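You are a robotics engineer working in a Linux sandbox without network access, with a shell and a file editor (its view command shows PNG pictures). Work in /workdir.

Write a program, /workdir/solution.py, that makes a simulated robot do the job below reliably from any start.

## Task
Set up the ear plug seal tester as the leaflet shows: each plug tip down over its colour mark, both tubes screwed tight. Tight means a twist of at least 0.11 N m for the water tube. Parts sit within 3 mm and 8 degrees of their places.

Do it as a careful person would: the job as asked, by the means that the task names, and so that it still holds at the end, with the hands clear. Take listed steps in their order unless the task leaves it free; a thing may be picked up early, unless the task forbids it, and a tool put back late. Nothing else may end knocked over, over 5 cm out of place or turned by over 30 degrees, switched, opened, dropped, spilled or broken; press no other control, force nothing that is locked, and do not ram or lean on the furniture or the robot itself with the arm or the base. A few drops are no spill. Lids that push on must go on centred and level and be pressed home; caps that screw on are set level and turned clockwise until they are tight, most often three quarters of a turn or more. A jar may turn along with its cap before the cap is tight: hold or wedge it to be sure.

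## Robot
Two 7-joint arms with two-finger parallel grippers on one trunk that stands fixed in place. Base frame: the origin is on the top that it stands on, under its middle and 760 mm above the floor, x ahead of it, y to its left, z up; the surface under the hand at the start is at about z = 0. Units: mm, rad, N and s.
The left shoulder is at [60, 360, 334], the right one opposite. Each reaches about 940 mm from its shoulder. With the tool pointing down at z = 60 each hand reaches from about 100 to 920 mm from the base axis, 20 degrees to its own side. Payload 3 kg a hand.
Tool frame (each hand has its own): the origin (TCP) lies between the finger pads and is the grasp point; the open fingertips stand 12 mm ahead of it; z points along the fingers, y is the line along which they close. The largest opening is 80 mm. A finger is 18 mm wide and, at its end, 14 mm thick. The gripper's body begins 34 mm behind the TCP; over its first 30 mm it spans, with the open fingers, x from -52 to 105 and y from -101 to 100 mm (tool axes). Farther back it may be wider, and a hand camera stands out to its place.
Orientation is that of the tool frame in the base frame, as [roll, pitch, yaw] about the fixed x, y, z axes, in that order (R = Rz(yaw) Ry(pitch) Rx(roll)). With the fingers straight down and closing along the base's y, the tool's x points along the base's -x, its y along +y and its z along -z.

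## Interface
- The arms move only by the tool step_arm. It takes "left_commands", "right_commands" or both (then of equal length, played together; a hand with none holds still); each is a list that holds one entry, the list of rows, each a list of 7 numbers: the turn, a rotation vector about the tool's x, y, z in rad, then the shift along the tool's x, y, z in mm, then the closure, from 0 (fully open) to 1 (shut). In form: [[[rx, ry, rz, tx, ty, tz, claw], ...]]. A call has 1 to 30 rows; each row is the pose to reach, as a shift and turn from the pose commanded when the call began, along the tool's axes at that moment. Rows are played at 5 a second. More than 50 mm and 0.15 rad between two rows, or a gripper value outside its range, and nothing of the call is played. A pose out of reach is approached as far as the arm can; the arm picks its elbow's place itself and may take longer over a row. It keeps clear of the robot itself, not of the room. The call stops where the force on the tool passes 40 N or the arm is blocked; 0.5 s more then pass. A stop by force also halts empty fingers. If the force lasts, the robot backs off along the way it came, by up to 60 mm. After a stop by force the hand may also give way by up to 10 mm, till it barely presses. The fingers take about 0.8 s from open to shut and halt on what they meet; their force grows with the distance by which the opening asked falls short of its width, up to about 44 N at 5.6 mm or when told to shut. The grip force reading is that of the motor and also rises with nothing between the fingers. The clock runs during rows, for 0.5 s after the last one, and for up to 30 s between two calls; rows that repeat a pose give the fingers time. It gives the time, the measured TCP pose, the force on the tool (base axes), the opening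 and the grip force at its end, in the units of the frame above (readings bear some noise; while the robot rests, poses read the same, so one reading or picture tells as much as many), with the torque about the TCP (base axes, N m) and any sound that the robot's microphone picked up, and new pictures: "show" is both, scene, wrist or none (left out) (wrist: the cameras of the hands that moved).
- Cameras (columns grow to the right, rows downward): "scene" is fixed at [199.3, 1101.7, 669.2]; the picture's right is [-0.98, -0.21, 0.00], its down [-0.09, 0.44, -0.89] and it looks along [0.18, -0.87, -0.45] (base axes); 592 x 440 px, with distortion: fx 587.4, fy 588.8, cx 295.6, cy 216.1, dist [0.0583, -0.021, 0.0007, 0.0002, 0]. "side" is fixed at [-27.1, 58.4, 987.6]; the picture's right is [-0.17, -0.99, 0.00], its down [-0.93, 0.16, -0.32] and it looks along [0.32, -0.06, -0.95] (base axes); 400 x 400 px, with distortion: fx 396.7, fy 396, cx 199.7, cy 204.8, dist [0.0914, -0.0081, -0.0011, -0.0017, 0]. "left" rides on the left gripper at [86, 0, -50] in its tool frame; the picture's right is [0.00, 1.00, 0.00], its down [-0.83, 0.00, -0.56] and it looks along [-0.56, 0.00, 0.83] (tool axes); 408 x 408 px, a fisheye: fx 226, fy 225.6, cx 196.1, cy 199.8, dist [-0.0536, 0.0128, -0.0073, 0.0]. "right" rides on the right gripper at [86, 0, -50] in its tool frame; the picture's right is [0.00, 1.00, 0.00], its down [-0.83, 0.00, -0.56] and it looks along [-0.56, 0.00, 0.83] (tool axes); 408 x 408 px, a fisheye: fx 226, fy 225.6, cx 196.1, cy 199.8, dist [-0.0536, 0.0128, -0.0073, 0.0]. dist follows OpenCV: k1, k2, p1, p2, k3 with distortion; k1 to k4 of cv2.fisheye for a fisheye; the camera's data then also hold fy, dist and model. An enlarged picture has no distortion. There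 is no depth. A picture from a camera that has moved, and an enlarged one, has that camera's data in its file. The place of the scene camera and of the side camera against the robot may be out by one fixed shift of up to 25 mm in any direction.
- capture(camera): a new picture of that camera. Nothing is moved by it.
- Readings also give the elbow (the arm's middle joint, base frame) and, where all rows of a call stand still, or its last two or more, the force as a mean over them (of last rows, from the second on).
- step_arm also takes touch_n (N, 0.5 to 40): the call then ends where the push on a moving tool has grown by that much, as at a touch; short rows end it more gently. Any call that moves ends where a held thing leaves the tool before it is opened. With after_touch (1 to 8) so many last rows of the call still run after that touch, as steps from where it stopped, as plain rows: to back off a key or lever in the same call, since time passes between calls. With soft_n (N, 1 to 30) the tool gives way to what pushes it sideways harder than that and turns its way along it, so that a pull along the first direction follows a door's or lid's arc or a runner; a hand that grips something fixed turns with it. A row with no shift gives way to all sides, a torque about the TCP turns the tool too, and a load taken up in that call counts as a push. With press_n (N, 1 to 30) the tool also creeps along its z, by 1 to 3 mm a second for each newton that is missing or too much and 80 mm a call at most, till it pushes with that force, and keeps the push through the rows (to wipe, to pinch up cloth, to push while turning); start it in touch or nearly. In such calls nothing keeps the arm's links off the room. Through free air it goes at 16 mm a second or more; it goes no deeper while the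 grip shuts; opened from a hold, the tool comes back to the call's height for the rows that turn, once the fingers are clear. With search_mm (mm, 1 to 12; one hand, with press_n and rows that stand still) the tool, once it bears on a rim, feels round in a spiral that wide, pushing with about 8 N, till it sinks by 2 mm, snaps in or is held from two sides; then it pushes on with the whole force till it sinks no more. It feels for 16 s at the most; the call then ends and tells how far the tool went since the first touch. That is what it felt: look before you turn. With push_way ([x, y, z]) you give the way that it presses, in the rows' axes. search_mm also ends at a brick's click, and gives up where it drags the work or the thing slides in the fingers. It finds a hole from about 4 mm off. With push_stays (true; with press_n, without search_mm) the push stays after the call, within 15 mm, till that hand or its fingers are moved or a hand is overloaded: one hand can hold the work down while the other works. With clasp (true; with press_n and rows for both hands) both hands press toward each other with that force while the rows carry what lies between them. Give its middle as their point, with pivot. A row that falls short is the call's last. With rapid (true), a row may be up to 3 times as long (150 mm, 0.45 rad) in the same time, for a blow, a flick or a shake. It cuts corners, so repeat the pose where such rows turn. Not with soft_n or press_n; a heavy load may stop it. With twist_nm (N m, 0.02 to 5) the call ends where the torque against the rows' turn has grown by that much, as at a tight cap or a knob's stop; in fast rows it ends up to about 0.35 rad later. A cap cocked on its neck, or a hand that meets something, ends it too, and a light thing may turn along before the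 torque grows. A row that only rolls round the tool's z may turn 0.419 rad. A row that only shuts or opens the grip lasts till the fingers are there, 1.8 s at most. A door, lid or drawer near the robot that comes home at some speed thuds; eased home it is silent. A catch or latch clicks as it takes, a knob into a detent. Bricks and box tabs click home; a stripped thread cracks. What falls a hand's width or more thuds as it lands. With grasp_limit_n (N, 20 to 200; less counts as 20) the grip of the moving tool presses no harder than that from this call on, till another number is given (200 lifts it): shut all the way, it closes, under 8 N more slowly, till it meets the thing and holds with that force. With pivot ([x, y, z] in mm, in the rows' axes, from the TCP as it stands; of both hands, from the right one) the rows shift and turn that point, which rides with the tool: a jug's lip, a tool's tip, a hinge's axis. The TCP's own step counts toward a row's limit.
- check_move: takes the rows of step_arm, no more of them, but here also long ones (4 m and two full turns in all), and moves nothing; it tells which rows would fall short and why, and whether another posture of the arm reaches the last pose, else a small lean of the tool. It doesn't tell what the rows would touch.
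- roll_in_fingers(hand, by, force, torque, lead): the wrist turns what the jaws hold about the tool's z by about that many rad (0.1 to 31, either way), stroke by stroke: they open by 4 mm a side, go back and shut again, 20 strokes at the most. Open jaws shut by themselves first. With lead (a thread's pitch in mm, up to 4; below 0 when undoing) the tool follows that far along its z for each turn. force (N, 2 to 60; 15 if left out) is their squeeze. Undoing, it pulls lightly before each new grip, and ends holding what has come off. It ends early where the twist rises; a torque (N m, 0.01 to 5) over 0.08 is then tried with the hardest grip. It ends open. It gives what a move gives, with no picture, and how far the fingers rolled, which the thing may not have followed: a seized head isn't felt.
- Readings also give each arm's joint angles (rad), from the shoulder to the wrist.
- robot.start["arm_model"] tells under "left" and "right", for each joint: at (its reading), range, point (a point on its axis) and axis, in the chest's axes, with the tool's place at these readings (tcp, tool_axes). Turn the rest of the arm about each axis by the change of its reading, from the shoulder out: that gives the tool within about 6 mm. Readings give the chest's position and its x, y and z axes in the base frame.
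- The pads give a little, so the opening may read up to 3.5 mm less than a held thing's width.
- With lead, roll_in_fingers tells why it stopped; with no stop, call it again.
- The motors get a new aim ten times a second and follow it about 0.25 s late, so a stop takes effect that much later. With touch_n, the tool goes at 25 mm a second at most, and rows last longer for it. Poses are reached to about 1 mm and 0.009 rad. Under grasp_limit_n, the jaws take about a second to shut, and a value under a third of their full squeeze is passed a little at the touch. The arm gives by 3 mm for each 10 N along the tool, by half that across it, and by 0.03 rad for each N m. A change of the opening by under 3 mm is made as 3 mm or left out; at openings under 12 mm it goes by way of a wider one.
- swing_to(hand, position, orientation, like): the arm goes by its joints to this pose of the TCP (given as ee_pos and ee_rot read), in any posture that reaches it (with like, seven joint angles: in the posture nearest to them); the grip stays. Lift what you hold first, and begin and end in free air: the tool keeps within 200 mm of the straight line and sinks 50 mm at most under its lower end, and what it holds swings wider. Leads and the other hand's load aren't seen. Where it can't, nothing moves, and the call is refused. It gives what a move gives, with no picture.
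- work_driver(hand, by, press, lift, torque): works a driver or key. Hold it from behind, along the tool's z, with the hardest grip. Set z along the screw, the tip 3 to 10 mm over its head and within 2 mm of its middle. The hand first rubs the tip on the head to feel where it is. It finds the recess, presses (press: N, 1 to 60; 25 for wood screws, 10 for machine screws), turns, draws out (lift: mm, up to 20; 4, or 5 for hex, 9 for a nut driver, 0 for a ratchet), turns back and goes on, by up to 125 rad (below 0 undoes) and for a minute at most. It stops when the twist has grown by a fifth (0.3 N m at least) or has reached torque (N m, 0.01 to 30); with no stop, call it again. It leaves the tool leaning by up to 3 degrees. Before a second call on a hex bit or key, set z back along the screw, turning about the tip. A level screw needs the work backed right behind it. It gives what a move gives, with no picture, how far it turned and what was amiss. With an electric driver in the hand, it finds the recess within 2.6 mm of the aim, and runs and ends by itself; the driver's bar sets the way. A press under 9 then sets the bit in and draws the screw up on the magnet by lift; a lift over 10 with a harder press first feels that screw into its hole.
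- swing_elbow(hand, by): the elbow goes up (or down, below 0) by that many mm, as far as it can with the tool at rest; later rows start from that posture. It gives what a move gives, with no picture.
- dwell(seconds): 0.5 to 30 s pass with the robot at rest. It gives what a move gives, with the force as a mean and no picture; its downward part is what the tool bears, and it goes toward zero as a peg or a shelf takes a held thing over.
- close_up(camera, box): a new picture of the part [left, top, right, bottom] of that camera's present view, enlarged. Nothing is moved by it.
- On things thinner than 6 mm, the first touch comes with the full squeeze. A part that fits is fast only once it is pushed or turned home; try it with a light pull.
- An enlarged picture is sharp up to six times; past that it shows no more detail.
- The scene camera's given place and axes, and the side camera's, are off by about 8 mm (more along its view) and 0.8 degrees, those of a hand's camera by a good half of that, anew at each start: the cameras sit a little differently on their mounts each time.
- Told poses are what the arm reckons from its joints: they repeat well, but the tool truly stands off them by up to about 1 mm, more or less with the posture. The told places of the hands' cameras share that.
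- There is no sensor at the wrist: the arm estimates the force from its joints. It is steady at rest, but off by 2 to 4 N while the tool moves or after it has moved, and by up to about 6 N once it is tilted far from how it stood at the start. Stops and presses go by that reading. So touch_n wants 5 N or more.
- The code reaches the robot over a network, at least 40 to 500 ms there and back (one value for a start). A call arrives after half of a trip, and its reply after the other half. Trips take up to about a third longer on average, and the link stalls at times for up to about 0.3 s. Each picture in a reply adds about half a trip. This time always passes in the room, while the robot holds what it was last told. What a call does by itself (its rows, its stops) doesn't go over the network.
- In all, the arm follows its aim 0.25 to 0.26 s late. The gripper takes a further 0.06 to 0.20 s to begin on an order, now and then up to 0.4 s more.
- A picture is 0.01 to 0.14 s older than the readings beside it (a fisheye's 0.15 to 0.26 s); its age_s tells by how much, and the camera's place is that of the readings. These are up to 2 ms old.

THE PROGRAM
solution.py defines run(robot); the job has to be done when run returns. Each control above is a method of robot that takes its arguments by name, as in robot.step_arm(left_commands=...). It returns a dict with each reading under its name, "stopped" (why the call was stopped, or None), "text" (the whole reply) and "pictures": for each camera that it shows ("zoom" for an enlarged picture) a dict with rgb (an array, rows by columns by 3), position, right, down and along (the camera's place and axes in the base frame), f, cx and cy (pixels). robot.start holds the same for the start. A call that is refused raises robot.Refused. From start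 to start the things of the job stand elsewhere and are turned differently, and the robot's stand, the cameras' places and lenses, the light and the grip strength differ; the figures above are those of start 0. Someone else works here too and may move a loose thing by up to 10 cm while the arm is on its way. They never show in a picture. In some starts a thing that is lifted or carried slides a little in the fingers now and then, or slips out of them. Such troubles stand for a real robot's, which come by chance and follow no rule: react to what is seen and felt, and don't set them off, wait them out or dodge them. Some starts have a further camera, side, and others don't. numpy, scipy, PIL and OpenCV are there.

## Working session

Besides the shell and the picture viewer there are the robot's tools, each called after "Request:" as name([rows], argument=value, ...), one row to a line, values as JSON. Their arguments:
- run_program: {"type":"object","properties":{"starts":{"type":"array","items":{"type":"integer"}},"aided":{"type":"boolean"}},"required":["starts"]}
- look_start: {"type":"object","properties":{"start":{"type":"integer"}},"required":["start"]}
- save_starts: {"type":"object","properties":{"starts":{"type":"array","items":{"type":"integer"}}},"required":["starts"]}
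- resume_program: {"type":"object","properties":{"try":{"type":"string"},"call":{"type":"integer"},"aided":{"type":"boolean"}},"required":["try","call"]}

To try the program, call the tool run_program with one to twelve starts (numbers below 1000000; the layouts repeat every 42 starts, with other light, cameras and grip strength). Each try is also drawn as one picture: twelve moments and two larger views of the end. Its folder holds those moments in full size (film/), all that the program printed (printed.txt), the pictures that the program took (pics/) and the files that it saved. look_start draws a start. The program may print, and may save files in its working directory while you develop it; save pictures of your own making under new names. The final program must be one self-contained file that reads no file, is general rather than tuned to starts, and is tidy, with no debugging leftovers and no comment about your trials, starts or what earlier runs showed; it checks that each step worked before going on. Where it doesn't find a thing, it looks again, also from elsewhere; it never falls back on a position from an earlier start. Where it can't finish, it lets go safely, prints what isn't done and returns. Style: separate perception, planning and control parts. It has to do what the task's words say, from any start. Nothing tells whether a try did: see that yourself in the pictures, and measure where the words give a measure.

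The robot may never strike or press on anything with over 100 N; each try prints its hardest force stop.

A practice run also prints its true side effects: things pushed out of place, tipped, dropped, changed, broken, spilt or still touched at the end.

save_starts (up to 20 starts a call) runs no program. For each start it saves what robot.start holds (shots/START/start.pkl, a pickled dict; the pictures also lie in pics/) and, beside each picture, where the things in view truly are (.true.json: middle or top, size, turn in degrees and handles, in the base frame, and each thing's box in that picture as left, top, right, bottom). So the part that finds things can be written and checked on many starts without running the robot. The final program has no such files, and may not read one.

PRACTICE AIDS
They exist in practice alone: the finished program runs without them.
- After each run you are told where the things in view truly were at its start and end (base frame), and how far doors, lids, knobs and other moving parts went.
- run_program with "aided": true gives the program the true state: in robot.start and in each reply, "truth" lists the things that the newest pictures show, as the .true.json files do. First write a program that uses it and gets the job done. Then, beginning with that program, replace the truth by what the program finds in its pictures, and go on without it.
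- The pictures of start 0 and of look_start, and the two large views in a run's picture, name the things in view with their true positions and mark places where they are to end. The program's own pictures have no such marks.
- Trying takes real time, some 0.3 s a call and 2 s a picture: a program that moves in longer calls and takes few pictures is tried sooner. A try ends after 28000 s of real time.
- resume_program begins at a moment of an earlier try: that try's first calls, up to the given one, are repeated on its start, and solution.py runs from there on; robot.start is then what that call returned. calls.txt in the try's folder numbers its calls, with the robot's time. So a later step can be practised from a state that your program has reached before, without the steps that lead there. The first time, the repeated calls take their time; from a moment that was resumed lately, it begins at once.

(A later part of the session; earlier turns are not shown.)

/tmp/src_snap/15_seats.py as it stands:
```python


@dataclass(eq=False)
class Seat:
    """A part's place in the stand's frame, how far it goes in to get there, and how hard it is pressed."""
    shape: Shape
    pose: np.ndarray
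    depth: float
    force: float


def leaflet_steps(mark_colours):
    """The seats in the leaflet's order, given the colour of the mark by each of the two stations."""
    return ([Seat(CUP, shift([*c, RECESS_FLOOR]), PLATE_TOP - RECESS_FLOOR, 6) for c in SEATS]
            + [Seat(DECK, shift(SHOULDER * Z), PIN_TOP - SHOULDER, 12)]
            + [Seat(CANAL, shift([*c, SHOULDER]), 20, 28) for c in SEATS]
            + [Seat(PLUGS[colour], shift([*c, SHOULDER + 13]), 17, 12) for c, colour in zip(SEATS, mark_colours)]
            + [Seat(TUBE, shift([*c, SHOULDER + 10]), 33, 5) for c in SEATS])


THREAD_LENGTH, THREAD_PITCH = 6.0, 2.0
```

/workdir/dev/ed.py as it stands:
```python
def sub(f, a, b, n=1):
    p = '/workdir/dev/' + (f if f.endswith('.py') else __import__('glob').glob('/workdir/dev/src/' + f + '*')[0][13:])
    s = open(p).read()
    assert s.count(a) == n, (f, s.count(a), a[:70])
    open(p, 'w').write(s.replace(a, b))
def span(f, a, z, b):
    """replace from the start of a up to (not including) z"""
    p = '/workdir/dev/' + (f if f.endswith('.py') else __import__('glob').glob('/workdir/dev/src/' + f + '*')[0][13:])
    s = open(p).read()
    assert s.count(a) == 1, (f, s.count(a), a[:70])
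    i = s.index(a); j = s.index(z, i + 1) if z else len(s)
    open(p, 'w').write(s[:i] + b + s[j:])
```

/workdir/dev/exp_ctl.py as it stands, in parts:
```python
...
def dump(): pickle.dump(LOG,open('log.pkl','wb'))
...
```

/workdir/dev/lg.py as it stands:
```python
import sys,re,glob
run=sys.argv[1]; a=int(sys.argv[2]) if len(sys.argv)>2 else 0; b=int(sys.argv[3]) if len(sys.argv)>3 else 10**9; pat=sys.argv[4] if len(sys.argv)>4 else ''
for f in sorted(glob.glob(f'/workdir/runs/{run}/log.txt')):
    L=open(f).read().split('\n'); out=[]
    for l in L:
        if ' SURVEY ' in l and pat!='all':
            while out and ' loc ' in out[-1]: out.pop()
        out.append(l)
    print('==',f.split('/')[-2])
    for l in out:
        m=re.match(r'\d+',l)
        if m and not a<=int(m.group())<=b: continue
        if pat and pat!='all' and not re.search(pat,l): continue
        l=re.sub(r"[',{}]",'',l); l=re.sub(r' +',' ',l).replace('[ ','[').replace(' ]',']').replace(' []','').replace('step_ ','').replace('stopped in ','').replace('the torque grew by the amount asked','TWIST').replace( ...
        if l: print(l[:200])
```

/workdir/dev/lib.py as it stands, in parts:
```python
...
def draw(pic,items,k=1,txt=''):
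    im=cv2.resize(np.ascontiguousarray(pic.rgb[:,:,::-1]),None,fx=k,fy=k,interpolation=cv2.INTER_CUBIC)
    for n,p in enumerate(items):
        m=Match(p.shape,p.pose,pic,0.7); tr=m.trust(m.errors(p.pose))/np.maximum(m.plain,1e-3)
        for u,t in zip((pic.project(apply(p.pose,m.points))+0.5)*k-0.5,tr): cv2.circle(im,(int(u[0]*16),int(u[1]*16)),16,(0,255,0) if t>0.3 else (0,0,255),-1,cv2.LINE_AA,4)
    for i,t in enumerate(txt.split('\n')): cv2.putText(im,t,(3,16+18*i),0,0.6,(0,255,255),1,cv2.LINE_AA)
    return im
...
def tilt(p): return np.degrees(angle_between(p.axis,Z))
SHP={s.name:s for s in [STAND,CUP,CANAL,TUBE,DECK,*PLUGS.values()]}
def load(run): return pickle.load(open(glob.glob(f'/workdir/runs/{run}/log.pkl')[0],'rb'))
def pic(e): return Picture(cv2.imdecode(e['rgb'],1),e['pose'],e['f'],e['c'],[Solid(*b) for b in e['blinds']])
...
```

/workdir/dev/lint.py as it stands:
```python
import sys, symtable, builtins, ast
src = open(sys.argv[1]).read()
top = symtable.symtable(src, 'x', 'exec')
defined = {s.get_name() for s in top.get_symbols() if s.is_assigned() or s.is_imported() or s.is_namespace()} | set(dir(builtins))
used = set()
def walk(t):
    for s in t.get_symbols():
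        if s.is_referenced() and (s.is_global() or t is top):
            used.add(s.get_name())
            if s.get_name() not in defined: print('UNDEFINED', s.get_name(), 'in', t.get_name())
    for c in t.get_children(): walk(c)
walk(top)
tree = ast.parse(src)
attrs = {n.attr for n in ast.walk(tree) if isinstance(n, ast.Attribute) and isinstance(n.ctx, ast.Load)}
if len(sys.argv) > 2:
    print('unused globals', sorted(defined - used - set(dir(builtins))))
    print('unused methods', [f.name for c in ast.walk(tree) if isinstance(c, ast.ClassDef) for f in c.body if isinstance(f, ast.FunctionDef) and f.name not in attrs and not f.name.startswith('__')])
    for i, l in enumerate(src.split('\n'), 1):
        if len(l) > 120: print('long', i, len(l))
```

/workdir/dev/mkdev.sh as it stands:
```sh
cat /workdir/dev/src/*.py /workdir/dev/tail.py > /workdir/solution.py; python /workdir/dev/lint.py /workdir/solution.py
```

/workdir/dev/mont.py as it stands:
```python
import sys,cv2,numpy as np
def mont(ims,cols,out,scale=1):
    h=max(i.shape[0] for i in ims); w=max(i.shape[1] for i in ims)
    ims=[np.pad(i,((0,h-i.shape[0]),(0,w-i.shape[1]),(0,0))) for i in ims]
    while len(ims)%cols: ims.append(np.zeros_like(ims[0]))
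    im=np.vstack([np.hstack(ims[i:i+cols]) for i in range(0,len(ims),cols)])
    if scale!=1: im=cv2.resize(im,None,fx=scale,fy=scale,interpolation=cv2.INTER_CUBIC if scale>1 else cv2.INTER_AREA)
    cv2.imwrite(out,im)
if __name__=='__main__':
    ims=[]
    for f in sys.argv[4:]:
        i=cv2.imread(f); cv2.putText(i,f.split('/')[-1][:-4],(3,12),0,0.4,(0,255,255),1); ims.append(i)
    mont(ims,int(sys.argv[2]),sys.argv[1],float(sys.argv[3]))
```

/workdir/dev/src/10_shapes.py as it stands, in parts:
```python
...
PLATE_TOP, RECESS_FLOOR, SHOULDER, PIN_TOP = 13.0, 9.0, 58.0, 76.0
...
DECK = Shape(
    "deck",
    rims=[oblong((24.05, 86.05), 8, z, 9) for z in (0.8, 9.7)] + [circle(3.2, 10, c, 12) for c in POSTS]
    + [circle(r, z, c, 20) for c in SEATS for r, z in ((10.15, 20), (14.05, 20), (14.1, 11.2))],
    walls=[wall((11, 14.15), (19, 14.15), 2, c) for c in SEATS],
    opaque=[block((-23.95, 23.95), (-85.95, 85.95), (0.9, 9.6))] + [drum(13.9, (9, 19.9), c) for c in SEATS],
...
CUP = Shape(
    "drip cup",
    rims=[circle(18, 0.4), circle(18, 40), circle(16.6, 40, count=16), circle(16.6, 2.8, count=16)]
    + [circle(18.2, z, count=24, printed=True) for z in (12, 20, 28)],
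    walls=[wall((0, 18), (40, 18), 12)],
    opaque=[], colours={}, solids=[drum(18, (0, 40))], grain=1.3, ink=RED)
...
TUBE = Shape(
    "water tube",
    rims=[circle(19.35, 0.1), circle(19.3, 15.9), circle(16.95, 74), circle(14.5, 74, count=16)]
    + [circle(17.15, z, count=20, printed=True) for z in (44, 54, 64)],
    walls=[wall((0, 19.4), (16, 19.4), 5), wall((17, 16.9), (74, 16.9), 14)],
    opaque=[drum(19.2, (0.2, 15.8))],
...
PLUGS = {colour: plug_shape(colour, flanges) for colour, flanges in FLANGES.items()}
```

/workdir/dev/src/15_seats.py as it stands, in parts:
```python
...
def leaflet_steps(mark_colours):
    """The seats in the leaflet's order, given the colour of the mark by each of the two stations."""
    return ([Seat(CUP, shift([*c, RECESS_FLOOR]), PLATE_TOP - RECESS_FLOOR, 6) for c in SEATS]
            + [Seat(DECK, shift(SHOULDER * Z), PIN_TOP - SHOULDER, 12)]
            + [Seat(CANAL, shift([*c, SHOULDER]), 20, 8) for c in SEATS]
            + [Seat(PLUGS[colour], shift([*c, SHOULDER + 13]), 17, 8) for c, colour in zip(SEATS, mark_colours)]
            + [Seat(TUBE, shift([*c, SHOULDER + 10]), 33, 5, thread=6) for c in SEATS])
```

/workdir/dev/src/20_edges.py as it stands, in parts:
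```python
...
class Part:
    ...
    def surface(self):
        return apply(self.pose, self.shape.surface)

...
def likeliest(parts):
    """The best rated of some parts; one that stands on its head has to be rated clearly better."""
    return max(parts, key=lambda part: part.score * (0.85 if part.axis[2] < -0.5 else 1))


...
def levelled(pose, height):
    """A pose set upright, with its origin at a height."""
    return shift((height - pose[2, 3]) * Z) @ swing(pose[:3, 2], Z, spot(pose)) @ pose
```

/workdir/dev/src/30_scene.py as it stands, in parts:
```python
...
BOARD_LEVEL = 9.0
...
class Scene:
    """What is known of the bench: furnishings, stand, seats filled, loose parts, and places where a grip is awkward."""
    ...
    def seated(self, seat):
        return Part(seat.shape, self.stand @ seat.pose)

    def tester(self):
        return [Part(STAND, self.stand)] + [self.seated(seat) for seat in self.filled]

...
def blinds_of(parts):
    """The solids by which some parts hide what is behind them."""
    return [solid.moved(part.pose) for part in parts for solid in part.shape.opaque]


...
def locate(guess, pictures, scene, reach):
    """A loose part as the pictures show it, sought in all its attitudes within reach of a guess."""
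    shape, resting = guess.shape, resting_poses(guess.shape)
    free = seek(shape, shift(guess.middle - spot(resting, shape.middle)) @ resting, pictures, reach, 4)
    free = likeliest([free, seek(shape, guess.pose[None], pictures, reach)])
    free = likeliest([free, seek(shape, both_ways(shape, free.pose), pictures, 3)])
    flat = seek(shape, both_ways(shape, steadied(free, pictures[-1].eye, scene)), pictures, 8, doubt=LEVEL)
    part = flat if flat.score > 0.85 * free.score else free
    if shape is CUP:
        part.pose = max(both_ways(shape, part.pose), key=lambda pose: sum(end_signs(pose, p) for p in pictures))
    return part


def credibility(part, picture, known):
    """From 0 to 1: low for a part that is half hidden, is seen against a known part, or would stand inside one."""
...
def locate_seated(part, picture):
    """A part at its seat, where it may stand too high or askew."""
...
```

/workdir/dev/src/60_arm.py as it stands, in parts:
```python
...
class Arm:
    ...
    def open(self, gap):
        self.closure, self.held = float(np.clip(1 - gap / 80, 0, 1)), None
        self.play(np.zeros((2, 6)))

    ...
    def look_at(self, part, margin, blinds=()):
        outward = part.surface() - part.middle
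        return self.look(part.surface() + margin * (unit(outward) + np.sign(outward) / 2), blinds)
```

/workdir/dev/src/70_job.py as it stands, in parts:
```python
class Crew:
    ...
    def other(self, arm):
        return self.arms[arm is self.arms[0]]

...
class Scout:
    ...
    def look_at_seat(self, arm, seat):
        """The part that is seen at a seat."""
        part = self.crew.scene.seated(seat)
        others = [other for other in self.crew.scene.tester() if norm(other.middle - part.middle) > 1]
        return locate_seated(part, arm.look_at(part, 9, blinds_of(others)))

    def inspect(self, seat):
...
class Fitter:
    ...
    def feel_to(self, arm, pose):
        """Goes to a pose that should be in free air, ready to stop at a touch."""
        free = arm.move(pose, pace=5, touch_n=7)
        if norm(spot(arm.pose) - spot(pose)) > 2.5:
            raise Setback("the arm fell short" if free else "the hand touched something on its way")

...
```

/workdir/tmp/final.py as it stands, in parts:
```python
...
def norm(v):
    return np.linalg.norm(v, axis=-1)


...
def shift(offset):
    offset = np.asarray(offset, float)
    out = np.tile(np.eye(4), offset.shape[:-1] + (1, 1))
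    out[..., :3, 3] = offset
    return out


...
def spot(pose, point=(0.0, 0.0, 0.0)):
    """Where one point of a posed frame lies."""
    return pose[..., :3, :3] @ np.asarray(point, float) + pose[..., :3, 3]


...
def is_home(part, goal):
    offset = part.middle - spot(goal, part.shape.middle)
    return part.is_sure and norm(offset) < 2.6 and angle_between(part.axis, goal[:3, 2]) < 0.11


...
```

```bash
cd /workdir/dev; export OMP_NUM_THREADS=1; cat > t1.py <<'E'
from lib import *
L=load('029_start254806'); S=PLUGS['yellow']
sc=Scene(shift([246.5,50,9])); seats=leaflet_steps(('yellow','black')); sc.filled=seats[:5]
seat=seats[5]; part=sc.seated(seat); print(part.shape.name,part.middle, S.sure)
ims=[]
for i in (85,89,173):
    p=pic(L[i]); a=locate_seated(part,p); t=time.time(); b=locate(a,[p],sc,12)
    print(i,a.middle,tilt(a),a.score,'|',b.middle,tilt(b),b.score,time.time()-t)
    ims.append(draw(p,[b],1,str(i)))
mont(ims,3,'../tmp/a.png',1)
E
python t1.py
```

```text
yellow plug [246.5  84.   95. ] 0.44
85 [246.08  84.32 105.41] 6.287427395143434 0.2858211547620222 | [240.56  82.47 102.77] 63.80751326870862 0.702423152959385 0.11738777160644531
89 [246.91  83.4  100.82] 4.892170436350752 0.29577389062970716 | [239.39  83.5  104.75] 58.271449721969304 0.7379431513451327 0.09775829315185547
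173 [242.97  83.7  100.33] 14.395992917387426 0.4304260134174631 | [239.42  83.12 104.14] 58.309525124095224 0.7305181438813269 0.1185450553894043
```

View /workdir/tmp/a.png

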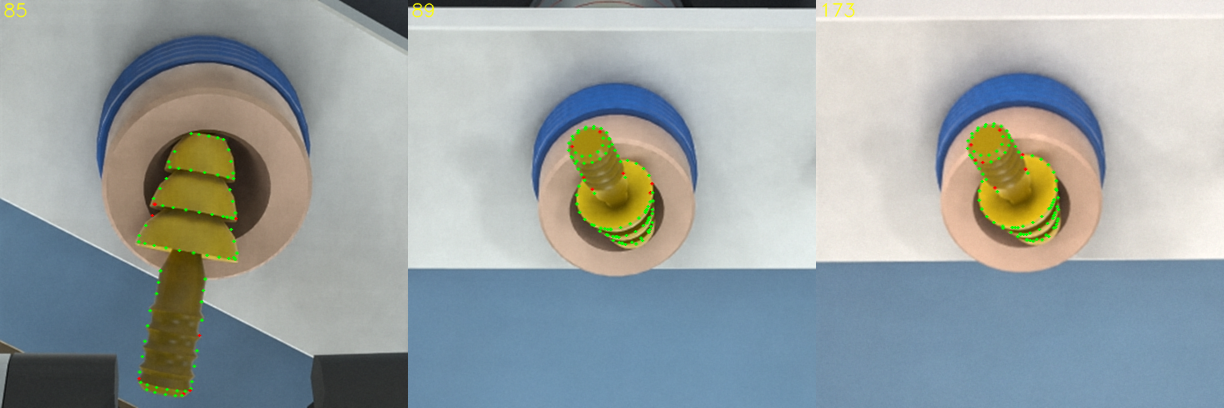

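```bash
cd /workdir/dev; export OMP_NUM_THREADS=1; sed -n 1,45p tail.py | cut -c1-260; cat > t1.py <<'E'
from lib import *
res=[]
for f in sorted(glob.glob('/workdir/runs/0[12]*/log.pkl')):
    run=f.split('/')[-2]
    if run[:3]<'017': continue
    try: L=pickle.load(open(f,'rb'))
    except Exception: continue
    for i,e in enumerate(L):
        for ft in e.get('fits',[]):
            if ft[0]=='seat':
                S=SHP[ft[1]]
                if ft[3]<S.sure+0.03:
                    t=[x for k in L[max(0,i-3):i] for x in k['fits'] if x[0]=='tester']
                    if not t: continue
                    st=levelled(t[-1][2],9); sc=Scene(st)
                    seats=leaflet_steps(('yellow','black'))
                    k=min([j for j,s in enumerate(seats) if s.shape is S],key=lambda j:norm(sc.seated(seats[j]).middle-Part(S,ft[2]).middle)); sc.filled=seats[:k]
                    p=pic(e); a=Part(S,ft[2],ft[3]); b=locate(a,[p],sc,12)
                    res.append((S.name,run,i,round(a.score,2),round(b.score,2),round(tilt(b)),(b.middle-sc.seated(seats[k]).middle).round(0),round(credibility(b,p,sc.tester()),2),S.sure))
pickle.dump(res,open('../tmp/seatfp.pkl','wb'))
import collections
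print(collections.Counter(r[0] for r in res))
for n in set(r[0] for r in res):
    for r in sorted([r for r in res if r[0]==n and '254806' not in r[1]],key=lambda r:-r[4])[:5]: print(r)
E
timeout 550 python t1.py
```

```text
# ---------------- dev logging ----------------
import pickle, time, traceback
np.set_printoptions(precision=1, suppress=True, linewidth=200)
LOG, LINES, STATE = [], [], {'t': 0, 'truth': []}
TN = {'drip cup': 'drip cup', 'ear canal': 'model ear canal', 'yellow plug': 'test ear plug', 'black plug': 'test ear plug', 'deck': 'tester deck', 'water tube': 'water tube', 'stand': 'tester stand'}
def say(*a): LINES.append('%d %.0f ' % (STATE.get('n', 0), STATE['t']) + ' '.join(str(x) for x in a))
def desc(p):
    s = '%s %s t%.0f r%.2f' % (p.shape.name, p.middle, np.degrees(angle_between(p.axis, Z)), p.score)
    T = [t for t in STATE['truth'] if t['name'] == TN[p.shape.name]]
    if T:
        t = min(T, key=lambda t: norm(p.middle - t['centre'])); s += ' | err %s t%d' % (p.middle - t['centre'], t['tilt']) + (' y%d' % t['yaw']) * (p.shape is TUBE)
    return s + ' #%d' % (len(LOG) - 1)
def wrap(owner, name, after):
    f = owner[name] if isinstance(owner, dict) else getattr(owner, name)
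    def g(*a, **k):
        t0 = time.process_time(); r = f(*a, **k); after(r, time.process_time() - t0, *a, **k); return r
    if isinstance(owner, dict): owner[name] = g
    else: setattr(owner, name, g)
def _call(r, dt, self, control, **k):
    STATE['n'] = STATE.get('n', 0) + 1; STATE['t'] = self.readings['t']
    if r.get('truth'): STATE['truth'] = r['truth']
    if control == 'check_move': return say('CHECK', r['text'][-170:].replace('\n', ' '))
    if control == 'dwell' and k['seconds'] == 0.5: return say('DWELL', r['left_torque'], r['right_torque'])
    side = k.get('hand') or ('left' if 'left_commands' in k else 'right')
    opts = {n: v for n, v in k.items() if n in ('touch_n', 'press_n', 'search_mm', 'twist_nm', 'grasp_limit_n')}
    extra = [l.replace('the force on the tool changed by as much as was asked', 'TOUCH').replace(' (right hand)', '').replace(' (left hand)', '').split('; the commanded')[0][:110] for l in r['text'].split('\n') if not l.startswith(('t:', 'left_', 'right_', 'ch
    if extra or set(opts) - {'touch_n'} or opts.get('touch_n') == 6:
        say('  ', control[:5], side[0], opts, *[r[side + '_' + n] for n in ('ee_pos', 'wrist_force', 'torque', 'finger_gap')], 'q7 %.2f' % r[side + '_joint angles'][6], extra)
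wrap(Link, 'call', _call)
def _look(r, dt, self, *a, **k):
    LOG.append(dict(rgb=cv2.imencode('.png', r.rgb)[1], pose=r.pose, f=r.focal, c=r.centre, blinds=[(b.pose, b.half, b.rounded) for b in r.blinds], tool=self.pose, truth=STATE['truth'], side=self.side, fits=[], call=STATE['n']))
    r.index = len(LOG) - 1
wrap(Arm, 'look', _look)
def noter(tag, arg):
    def f(r, dt, *a, **k):
        pics = a[arg] if isinstance(a[arg], list) else [a[arg]]
        LOG[pics[-1].index]['fits'].append((tag, r.shape.name, r.pose, r.score, a[0].pose, [p.index for p in pics], [p.pose for p in [Part(STAND, STATE['crew'].scene.bench)]])); say(tag, desc(r))
    return f
wrap(globals(), 'locate', noter('loc', 1)); wrap(globals(), 'locate_held', noter('held', 1)); wrap(globals(), 'locate_seated', noter('seat', 1))
def _seek(r, dt, shape, poses, pics, *a, **k): STATE['seek'] = r
wrap(globals(), 'seek', _seek)
def _tester(r, dt, self, *a, **k):
    p = STATE['seek']; LOG[-1]['fits'].append(('tester', p.shape.name, p.pose, p.score, None, [len(LOG) - 1], None)); say('tester', desc(p), 'yaw %.1f' % np.degrees(to_step(self.crew.scene.stand)[2]))
Counter({'drip cup': 57, 'ear canal': 25, 'water tube': 24, 'yellow plug': 22, 'black plug': 14, 'deck': 4})
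('deck', '019_start128', 60, np.float64(0.07), np.float64(0.23), 20, array([-12.,   3.,   0.]), np.float64(0.55), 0.36)
('deck', '024_start302473', 57, np.float64(0.1), np.float64(0.21), 16, array([-11.,  -2.,  -2.]), np.float64(0.55), 0.36)
('deck', '018_start88', 157, np.float64(0.06), np.float64(0.18), 14, array([-10.,   0.,  -1.]), np.float64(0.55), 0.36)
('deck', '018_start88', 111, np.float64(0.06), np.float64(0.17), 13, array([-13.,  -2.,  -2.]), np.float64(0.55), 0.36)
('water tube', '023_start220056', 140, np.float64(0.03), np.float64(0.23), 50, array([ 0., -8., 12.]), np.float64(1.0), 0.36)
('water tube', '018_start95', 207, np.float64(0.01), np.float64(0.18), 50, array([ 1., -7., 13.]), np.float64(1.0), 0.36)
('water tube', '018_start95', 152, np.float64(0.01), np.float64(0.12), 58, array([  8., -10.,   9.]), np.float64(1.0), 0.36)
('water tube', '029_start854618', 230, np.float64(0.02), np.float64(0.12), 158, array([-12.,  -1.,   9.]), np.float64(0.55), 0.36)
('water tube', '029_start854618', 244, np.float64(0.02), np.float64(0.11), 160, array([-12.,  -1.,   9.]), np.float64(0.55), 0.36)
('ear canal', '018_start86', 81, np.float64(0.0), np.float64(0.0), 178, array([-8., -0.,  4.]), 0.0, 0.45)
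('ear canal', '018_start86', 116, np.float64(0.0), np.float64(0.0), 179, array([-3.,  0., -5.]), 0.0, 0.45)
('ear canal', '018_start86', 137, np.float64(0.0), np.float64(0.0), 163, array([-7., -0., 13.]), np.float64(0.55), 0.45)
('ear canal', '019_start112', 149, np.float64(0.0), np.float64(0.0), 32, array([-4., -1.,  9.]), 0.0, 0.45)
('ear canal', '019_start128', 119, np.float64(0.0), np.float64(0.0), 21, array([-7., -1., 10.]), 0.0, 0.45)
('yellow plug', '024_start649761', 82, np.float64(0.0), np.float64(0.0), 40, array([-0., -2.,  1.]), 0.0, 0.44)
('yellow plug', '024_start649761', 112, np.float64(0.0), np.float64(0.0), 39, array([-6., -0., 14.]), np.float64(0.55), 0.44)
('yellow plug', '024_start649761', 221, np.float64(0.0), np.float64(0.0), 38, array([-6., -1., 14.]), np.float64(0.55), 0.44)
('yellow plug', '024_start649761', 330, np.float64(0.0), np.float64(0.0), 38, array([ 0., -1.,  1.]), 0.0, 0.44)
('yellow plug', '024_start649761', 437, np.float64(0.0), np.float64(0.0), 39, array([-7., -1., 15.]), np.float64(0.55), 0.44)
('black plug', '019_start112', 204, np.float64(0.0), np.float64(0.0), 36, array([-1.,  1.,  2.]), 0.0, 0.44)
('black plug', '019_start112', 230, np.float64(0.0), np.float64(0.0), 44, array([ 1., -1.,  1.]), 0.0, 0.44)
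('black plug', '019_start98', 102, np.float64(0.0), np.float64(0.0), 38, array([-7., -1., 14.]), np.float64(0.55), 0.44)
('black plug', '019_start98', 129, np.float64(0.0), np.float64(0.0), 36, array([-4.,  0.,  8.]), np.float64(0.55), 0.44)
('black plug', '019_start98', 157, np.float64(0.0), np.float64(0.0), 40, array([-8., -1., 15.]), np.float64(0.55), 0.44)
('drip cup', '019_start120', 541, np.float64(0.28), np.float64(0.43), 33, array([-11.,   1.,  -2.]), np.float64(0.55), 0.36)
('drip cup', '019_start121', 591, np.float64(0.28), np.float64(0.43), 32, array([-11.,   1.,  -0.]), np.float64(0.55), 0.36)
('drip cup', '019_start121', 1030, np.float64(0.27), np.float64(0.43), 32, array([-11.,  -0.,   0.]), np.float64(0.55), 0.36)
('drip cup', '019_start121', 54, np.float64(0.27), np.float64(0.42), 34, array([-11.,  -1.,  -2.]), np.float64(0.55), 0.36)
('drip cup', '019_start121', 111, np.float64(0.27), np.float64(0.42), 33, array([-11.,  -1.,  -1.]), np.float64(0.55), 0.36)
```

```bash
cd /workdir/dev; export OMP_NUM_THREADS=1; cat > t1.py <<'E'
from lib import *
d=[]
for f in sorted(glob.glob('/workdir/runs/02*/log.pkl')):
    try: L=pickle.load(open(f,'rb'))
    except Exception: continue
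    for i,e in enumerate(L):
        for ft in e.get('fits',[]):
            if ft[0]=='loc':
                S=SHP[ft[1]]
                if ft[3]>S.sure:
                    m=norm(Part(S,ft[2]).middle-Part(S,ft[4]).middle); d.append(m)
                    if m>17: print(f.split('/')[-2],i,S.name,round(m),Part(S,ft[2]).middle,round(tilt(Part(S,ft[2]))),round(ft[3],2),len(ft[5]))
print(len(d),np.percentile(d,[50,90,99,99.9]))
E
timeout 550 python t1.py | tail -32
```

```text
024_start302473 70 water tube 25 [405.    11.3   45.98] 0 0.48 1
024_start347368 151 black plug 22 [ 337.7  -322.48   24.  ] 0 0.64 1
024_start347368 230 black plug 23 [ 339.47 -322.47   24.  ] 0 0.58 1
024_start649761 136 yellow plug 25 [ 255.84 -317.26   24.  ] 0 0.63 1
024_start649761 157 yellow plug 28 [ 255.59 -318.09   24.  ] 0 0.61 1
024_start649761 246 yellow plug 25 [ 255.58 -317.31   24.  ] 0 0.62 1
024_start649761 267 yellow plug 28 [ 255.92 -317.34   24.  ] 0 0.61 1
024_start649761 353 yellow plug 26 [ 255.48 -316.98   24.  ] 0 0.61 1
024_start649761 462 yellow plug 25 [ 255.57 -317.23   24.  ] 0 0.63 1
024_start649761 557 yellow plug 26 [ 255.54 -317.4    24.  ] 0 0.62 1
024_start649761 578 yellow plug 28 [ 256.12 -317.88   24.  ] 0 0.61 1
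1891 [ 0.62  2.71 10.84 27.66]
```

```bash
cd /workdir/dev; cat src/15_seats.py; grep -n "SHOULDER\|PLATE_TOP" src/10_shapes.py; sed -n '/^def deck_shape/,/^def /p' src/10_shapes.py | head -30
```

```text
@dataclass(eq=False)
class Seat:
    """A part's place in the stand's frame, how far it goes in, how hard it is pressed, and its thread's length."""
    shape: Shape
    pose: np.ndarray
    depth: float
    force: float
    thread: float = 0.0


def leaflet_steps(mark_colours):
    """The seats in the leaflet's order, given the colour of the mark by each of the two stations."""
    return ([Seat(CUP, shift([*c, RECESS_FLOOR]), PLATE_TOP - RECESS_FLOOR, 6) for c in SEATS]
            + [Seat(DECK, shift(SHOULDER * Z), PIN_TOP - SHOULDER, 12)]
            + [Seat(CANAL, shift([*c, SHOULDER]), 20, 8) for c in SEATS]
            + [Seat(PLUGS[colour], shift([*c, SHOULDER + 13]), 17, 8) for c, colour in zip(SEATS, mark_colours)]
            + [Seat(TUBE, shift([*c, SHOULDER + 10]), 33, 5, thread=6) for c in SEATS])
72:PLATE_TOP, RECESS_FLOOR, SHOULDER, PIN_TOP = 13.0, 9.0, 58.0, 76.0
78:    + [circle(5.9, PLATE_TOP, c, 16) for c in MARKS] + [oblong((8.1, 17.1), 3, PLATE_TOP, 4, c) for c in MARKS]
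79:    + [circle(19.6, 11.4, c, 16) for c in SEATS] + [circle(6.5, SHOULDER - 1, c, 12) for c in POSTS],
81:    opaque=[drum(r, (0, z), c) for c in POSTS for r, z in ((6.3, SHOULDER - 1.2), (2.8, PIN_TOP - 1))],
82:    colours={"white": [dots(2, PLATE_TOP, (x, y + d), 4) for x, y in MARKS for d in (-11.5, 11.5)]},
83:    solids=[block((-48, 42), (-95, 95), (0, PLATE_TOP))]
84:    + [drum(r, (0, z), c) for c in POSTS for r, z in ((6.5, SHOULDER), (3, PIN_TOP))],
```

```bash
cd /workdir/dev; export OMP_NUM_THREADS=1; python lg.py '029_start854618' 0 2000 all > ../tmp/o.txt; n=$(grep -n "fell short" ../tmp/o.txt | head -1 | cut -d: -f1); sed -n "$((n-16)),$((n+32))p" ../tmp/o.txt | cut -c1-260
```

```text
397 652 CHECK every row is in reach
398 652 CHECK ots body; short by 10.0 mm and 0.035 rad; no clear posture reaches the last pose from here; it does with the tool turned by [-0.262 0.052 0.0] rad about the base axes)
399 652 CHECK s body; short by 6.0 mm and 0.035 rad; no clear posture reaches the last pose from here; it does with the tool turned by [-0.209 -0.122 0.087] rad about the base axes)
400 652 CHECK every row is in reach
401 652 CHECK body; short by 280.0 mm and 0.716 rad; no clear posture reaches the last pose from here; it does with the tool turned by [-0.209 -0.105 0.122] rad about the base axes)
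402 652 CHECK body; short by 279.0 mm and 0.716 rad; no clear posture reaches the last pose from here; it does with the tool turned by [-0.209 -0.105 0.122] rad about the base axes)
403 652 CHECK body; short by 282.0 mm and 0.716 rad; no clear posture reaches the last pose from here; it does with the tool turned by [-0.209 -0.105 0.122] rad about the base axes)
403 652 PLAN left tube [251.2 -175. 28.6] lean -92 [-15.7 0. 36.4] open 80 cost 3.0/16.2 cpu 18
408 680 loc tube [77.9 -244.6 18.1] t92 r0.51 | err [0.9 0.4 0.1] t92 y82 #104
410 684 loc tube [77.7 -244.7 18.] t92 r0.44 | err [0.7 0.3 -0.] t92 y82 #105
411 684 CHECK every row is in reach
412 684 CHECK ots body; short by 27.0 mm and 2.443 rad; no clear posture reaches the last pose from here; it does with the tool turned by [-0.262 0.035 0.0] rad about the base axes)
413 684 CHECK bots body; short by 8.0 mm and 0.0 rad; no clear posture reaches the last pose from here; it does with the tool turned by [-0.209 -0.14 0.087] rad about the base axes)
414 684 CHECK every row is in reach
414 684 PLAN left tube [251.2 -175. 28.6] lean -92 [-15.7 0. 36.4] open 80 cost 1.6/14.9 cpu 8
417 698 l touch_n: 7 [79.5 -235.4 34.7] [0.1 0.6 1.3] [-0.09 -0.04 -0.14] 79.5 q7 1.28 ["left hand out of reach approached as far as the arm can: row 7 (row 7: the arm would meet the robots body; s"]
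417 698 SETBACK the arm fell short
422 707 tester deck [246.5 -0.4 77.] t0 r0.58 | err [-0.5 -0.4 -0.] t0 #106 yaw -0.5
423 707 seat tube [247.1 33.6 114.] t0 r0.46 | err [0.1 -0.4 0.] t0 y27 #107
426 710 tester deck [247.2 -0.5 77.] t0 r0.67 | err [0.2 -0.5 0.] t0 #108 yaw -0.5
427 710 seat tube [242.7 -35.4 125.4] t10 r0.04 | err [-4.3 -69.4 11.4] t0 y27 #109
451 722 loc tube [77.5 -244.2 18.1] t92 r0.60 | err [0.5 0.8 0.1] t92 y82 #128
451 722 SURVEY 1/1 cpu 2
452 722 CHECK s body; short by 79.0 mm and 0.175 rad; no clear posture reaches the last pose from here; it does with the tool turned by [-0.209 -0.122 0.087] rad about the base axes)
453 722 CHECK bots body; short by 7.0 mm and 0.017 rad; no clear posture reaches the last pose from here; it does with the tool turned by [-0.262 0.035 0.0] rad about the base axes)
454 722 CHECK s body; short by 72.0 mm and 0.157 rad; no clear posture reaches the last pose from here; it does with the tool turned by [-0.209 -0.122 0.087] rad about the base axes)
455 722 CHECK robots body; short by 4.0 mm and 0.0 rad; no clear posture reaches the last pose from here; it does with the tool turned by [-0.262 0.035 0.0] rad about the base axes)
456 722 CHECK body; short by 180.0 mm and 0.367 rad; no clear posture reaches the last pose from here; it does with the tool turned by [-0.209 -0.122 0.087] rad about the base axes)
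457 722 CHECK s body; short by 29.0 mm and 0.122 rad; no clear posture reaches the last pose from here; it does with the tool turned by [-0.209 -0.105 0.122] rad about the base axes)
458 722 CHECK s body; short by 26.0 mm and 0.105 rad; no clear posture reaches the last pose from here; it does with the tool turned by [-0.209 -0.105 0.122] rad about the base axes)
459 722 CHECK s body; short by 31.0 mm and 0.122 rad; no clear posture reaches the last pose from here; it does with the tool turned by [-0.209 -0.105 0.122] rad about the base axes)
460 722 CHECK s body; short by 23.0 mm and 0.087 rad; no clear posture reaches the last pose from here; it does with the tool turned by [-0.209 -0.105 0.122] rad about the base axes)
461 722 CHECK s body; short by 29.0 mm and 0.122 rad; no clear posture reaches the last pose from here; it does with the tool turned by [-0.209 -0.105 0.122] rad about the base axes)
461 722 SETBACK no tube was found within reach
464 749 tester deck [246.9 -0.1 76.9] t0 r0.57 | err [-0.1 -0.1 -0.1] t0 #129 yaw -0.5
465 749 seat tube [247.6 33.9 113.9] t0 r0.48 | err [0.6 -0.1 -0.1] t0 y27 #130
468 752 tester deck [246.9 -0.8 77.] t0 r0.67 | err [-0.1 -0.8 -0.] t0 #131 yaw -0.5
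469 752 seat tube [244.2 -40.4 118.7] t10 r0.03 | err [-2.8 -74.4 4.7] t0 y27 #132
481 756 loc tube [77.1 -244.4 18.1] t92 r0.60 | err [0.1 0.6 0.1] t92 y82 #142
481 756 SURVEY 1/1 cpu 2
482 756 CHECK bots body; short by 7.0 mm and 0.017 rad; no clear posture reaches the last pose from here; it does with the tool turned by [-0.262 0.035 0.0] rad about the base axes)
483 756 CHECK robots body; short by 4.0 mm and 0.0 rad; no clear posture reaches the last pose from here; it does with the tool turned by [-0.262 0.035 0.0] rad about the base axes)
484 756 CHECK s body; short by 30.0 mm and 0.122 rad; no clear posture reaches the last pose from here; it does with the tool turned by [-0.209 -0.105 0.122] rad about the base axes)
485 756 CHECK s body; short by 27.0 mm and 0.105 rad; no clear posture reaches the last pose from here; it does with the tool turned by [-0.209 -0.105 0.122] rad about the base axes)
486 756 CHECK s body; short by 32.0 mm and 0.122 rad; no clear posture reaches the last pose from here; it does with the tool turned by [-0.209 -0.105 0.122] rad about the base axes)
487 756 CHECK s body; short by 24.0 mm and 0.105 rad; no clear posture reaches the last pose from here; it does with the tool turned by [-0.209 -0.105 0.122] rad about the base axes)
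488 756 CHECK s body; short by 26.0 mm and 0.105 rad; no clear posture reaches the last pose from here; it does with the tool turned by [-0.209 -0.105 0.122] rad about the base axes)
488 756 SETBACK no tube was found within reach
491 784 tester deck [246.9 -0.5 77.] t0 r0.60 | err [-0.1 -0.5 -0.] t0 #143 yaw -0.5
```

```bash
cd /workdir/dev; export OMP_NUM_THREADS=1; cat > e1.py <<'E'
from ed import *
sub('70','''        if norm(spot(arm.pose) - spot(pose)) > 2.5:
''','''        if norm(spot(arm.pose) - spot(pose)) > (4.5 if free else 2.5):
''')
sub('70','''        """The part that is seen at a seat."""
        part = self.crew.scene.seated(seat)
        others = [other for other in self.crew.scene.tester() if norm(other.middle - part.middle) > 1]
        return locate_seated(part, arm.look_at(part, 9, blinds_of(others)))
''','''        """The part that is seen at a seat; a plug or a canal that isn't home may have keeled over there."""
        scene = self.crew.scene
        part = scene.seated(seat)
        blinds = blinds_of([other for other in scene.tester() if norm(other.middle - part.middle) > 1])
        found = locate_seated(part, arm.look_at(part, 9, blinds))
        if part.shape in (CUP, DECK, TUBE) or is_home(found, part.pose):
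            return found
        return likeliest([found, locate(found, [arm.look_at(part, 16, blinds)], scene, 12)])
''')
sub('30','''    part = flat if flat.score > 0.85 * free.score else free
''','''    perched = min(guess.surface()[:, 2].min(), free.surface()[:, 2].min()) > BOARD_LEVEL + PIN_TOP
    part = flat if flat.score > (1 if perched else 0.85) * free.score else free
''')
E
python e1.py; cat > t1.py <<'E'
from lib import *
L=load('029_start254806'); S=PLUGS['yellow']
sc=Scene(shift([246.5,50,9])); seats=leaflet_steps(('yellow','black')); sc.filled=seats[:5]
seat=seats[5]; part=sc.seated(seat)
for i in (85,89,173):
    p=pic(L[i]); a=locate_seated(part,p);  b=locate(a,[p],sc,12)
    print(i,a.surface()[:,2].min(),'|',b.middle,tilt(b),b.score,b.surface()[:,2].min())
for i in (169,415,666,832,1000):
    p=pic(L[i]); c=locate(b,[p],sc,12); print(i,c.middle,tilt(c),c.score,c.surface()[:,2].min())
E
python t1.py
```

```text
85 90.1596679152698 | [240.56  82.47 102.77] 63.80751326870862 0.702423152959385 93.42788594960335
89 85.6027463095831 | [239.39  83.5  104.75] 58.271449721969304 0.7379431513451327 94.28859885405952
173 85.01152509849011 | [239.42  83.12 104.14] 58.309525124095224 0.7305181438813269 93.66427379611206
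169 [239.61  83.16 103.92] 59.85917527686016 0.8299563097991294 93.76098206944624
415 [228.39  72.67 103.57] 54.33842536153057 0.0 92.34957170379455
666 [239.44  83.39 104.17] 58.03893294903213 0.7693598171578604 93.64009923438906
832 [242.47  84.47 105.01] 61.795777256058386 0.6943613026540298 95.23282794741743
1000 [189.12  67.55 104.14] 0.0 0.0 89.1404212869711
```

```bash
cd /workdir/dev; sh mkdev.sh; python lint.py ../solution.py x | head; awk 'length>120' src/*.py
```

```text
unused globals ['plug_shape']
unused methods []
long 1998 200
long 2004 164
long 2019 352
long 2021 175
long 2024 228
long 2030 195
long 2032 144
long 2036 200
```

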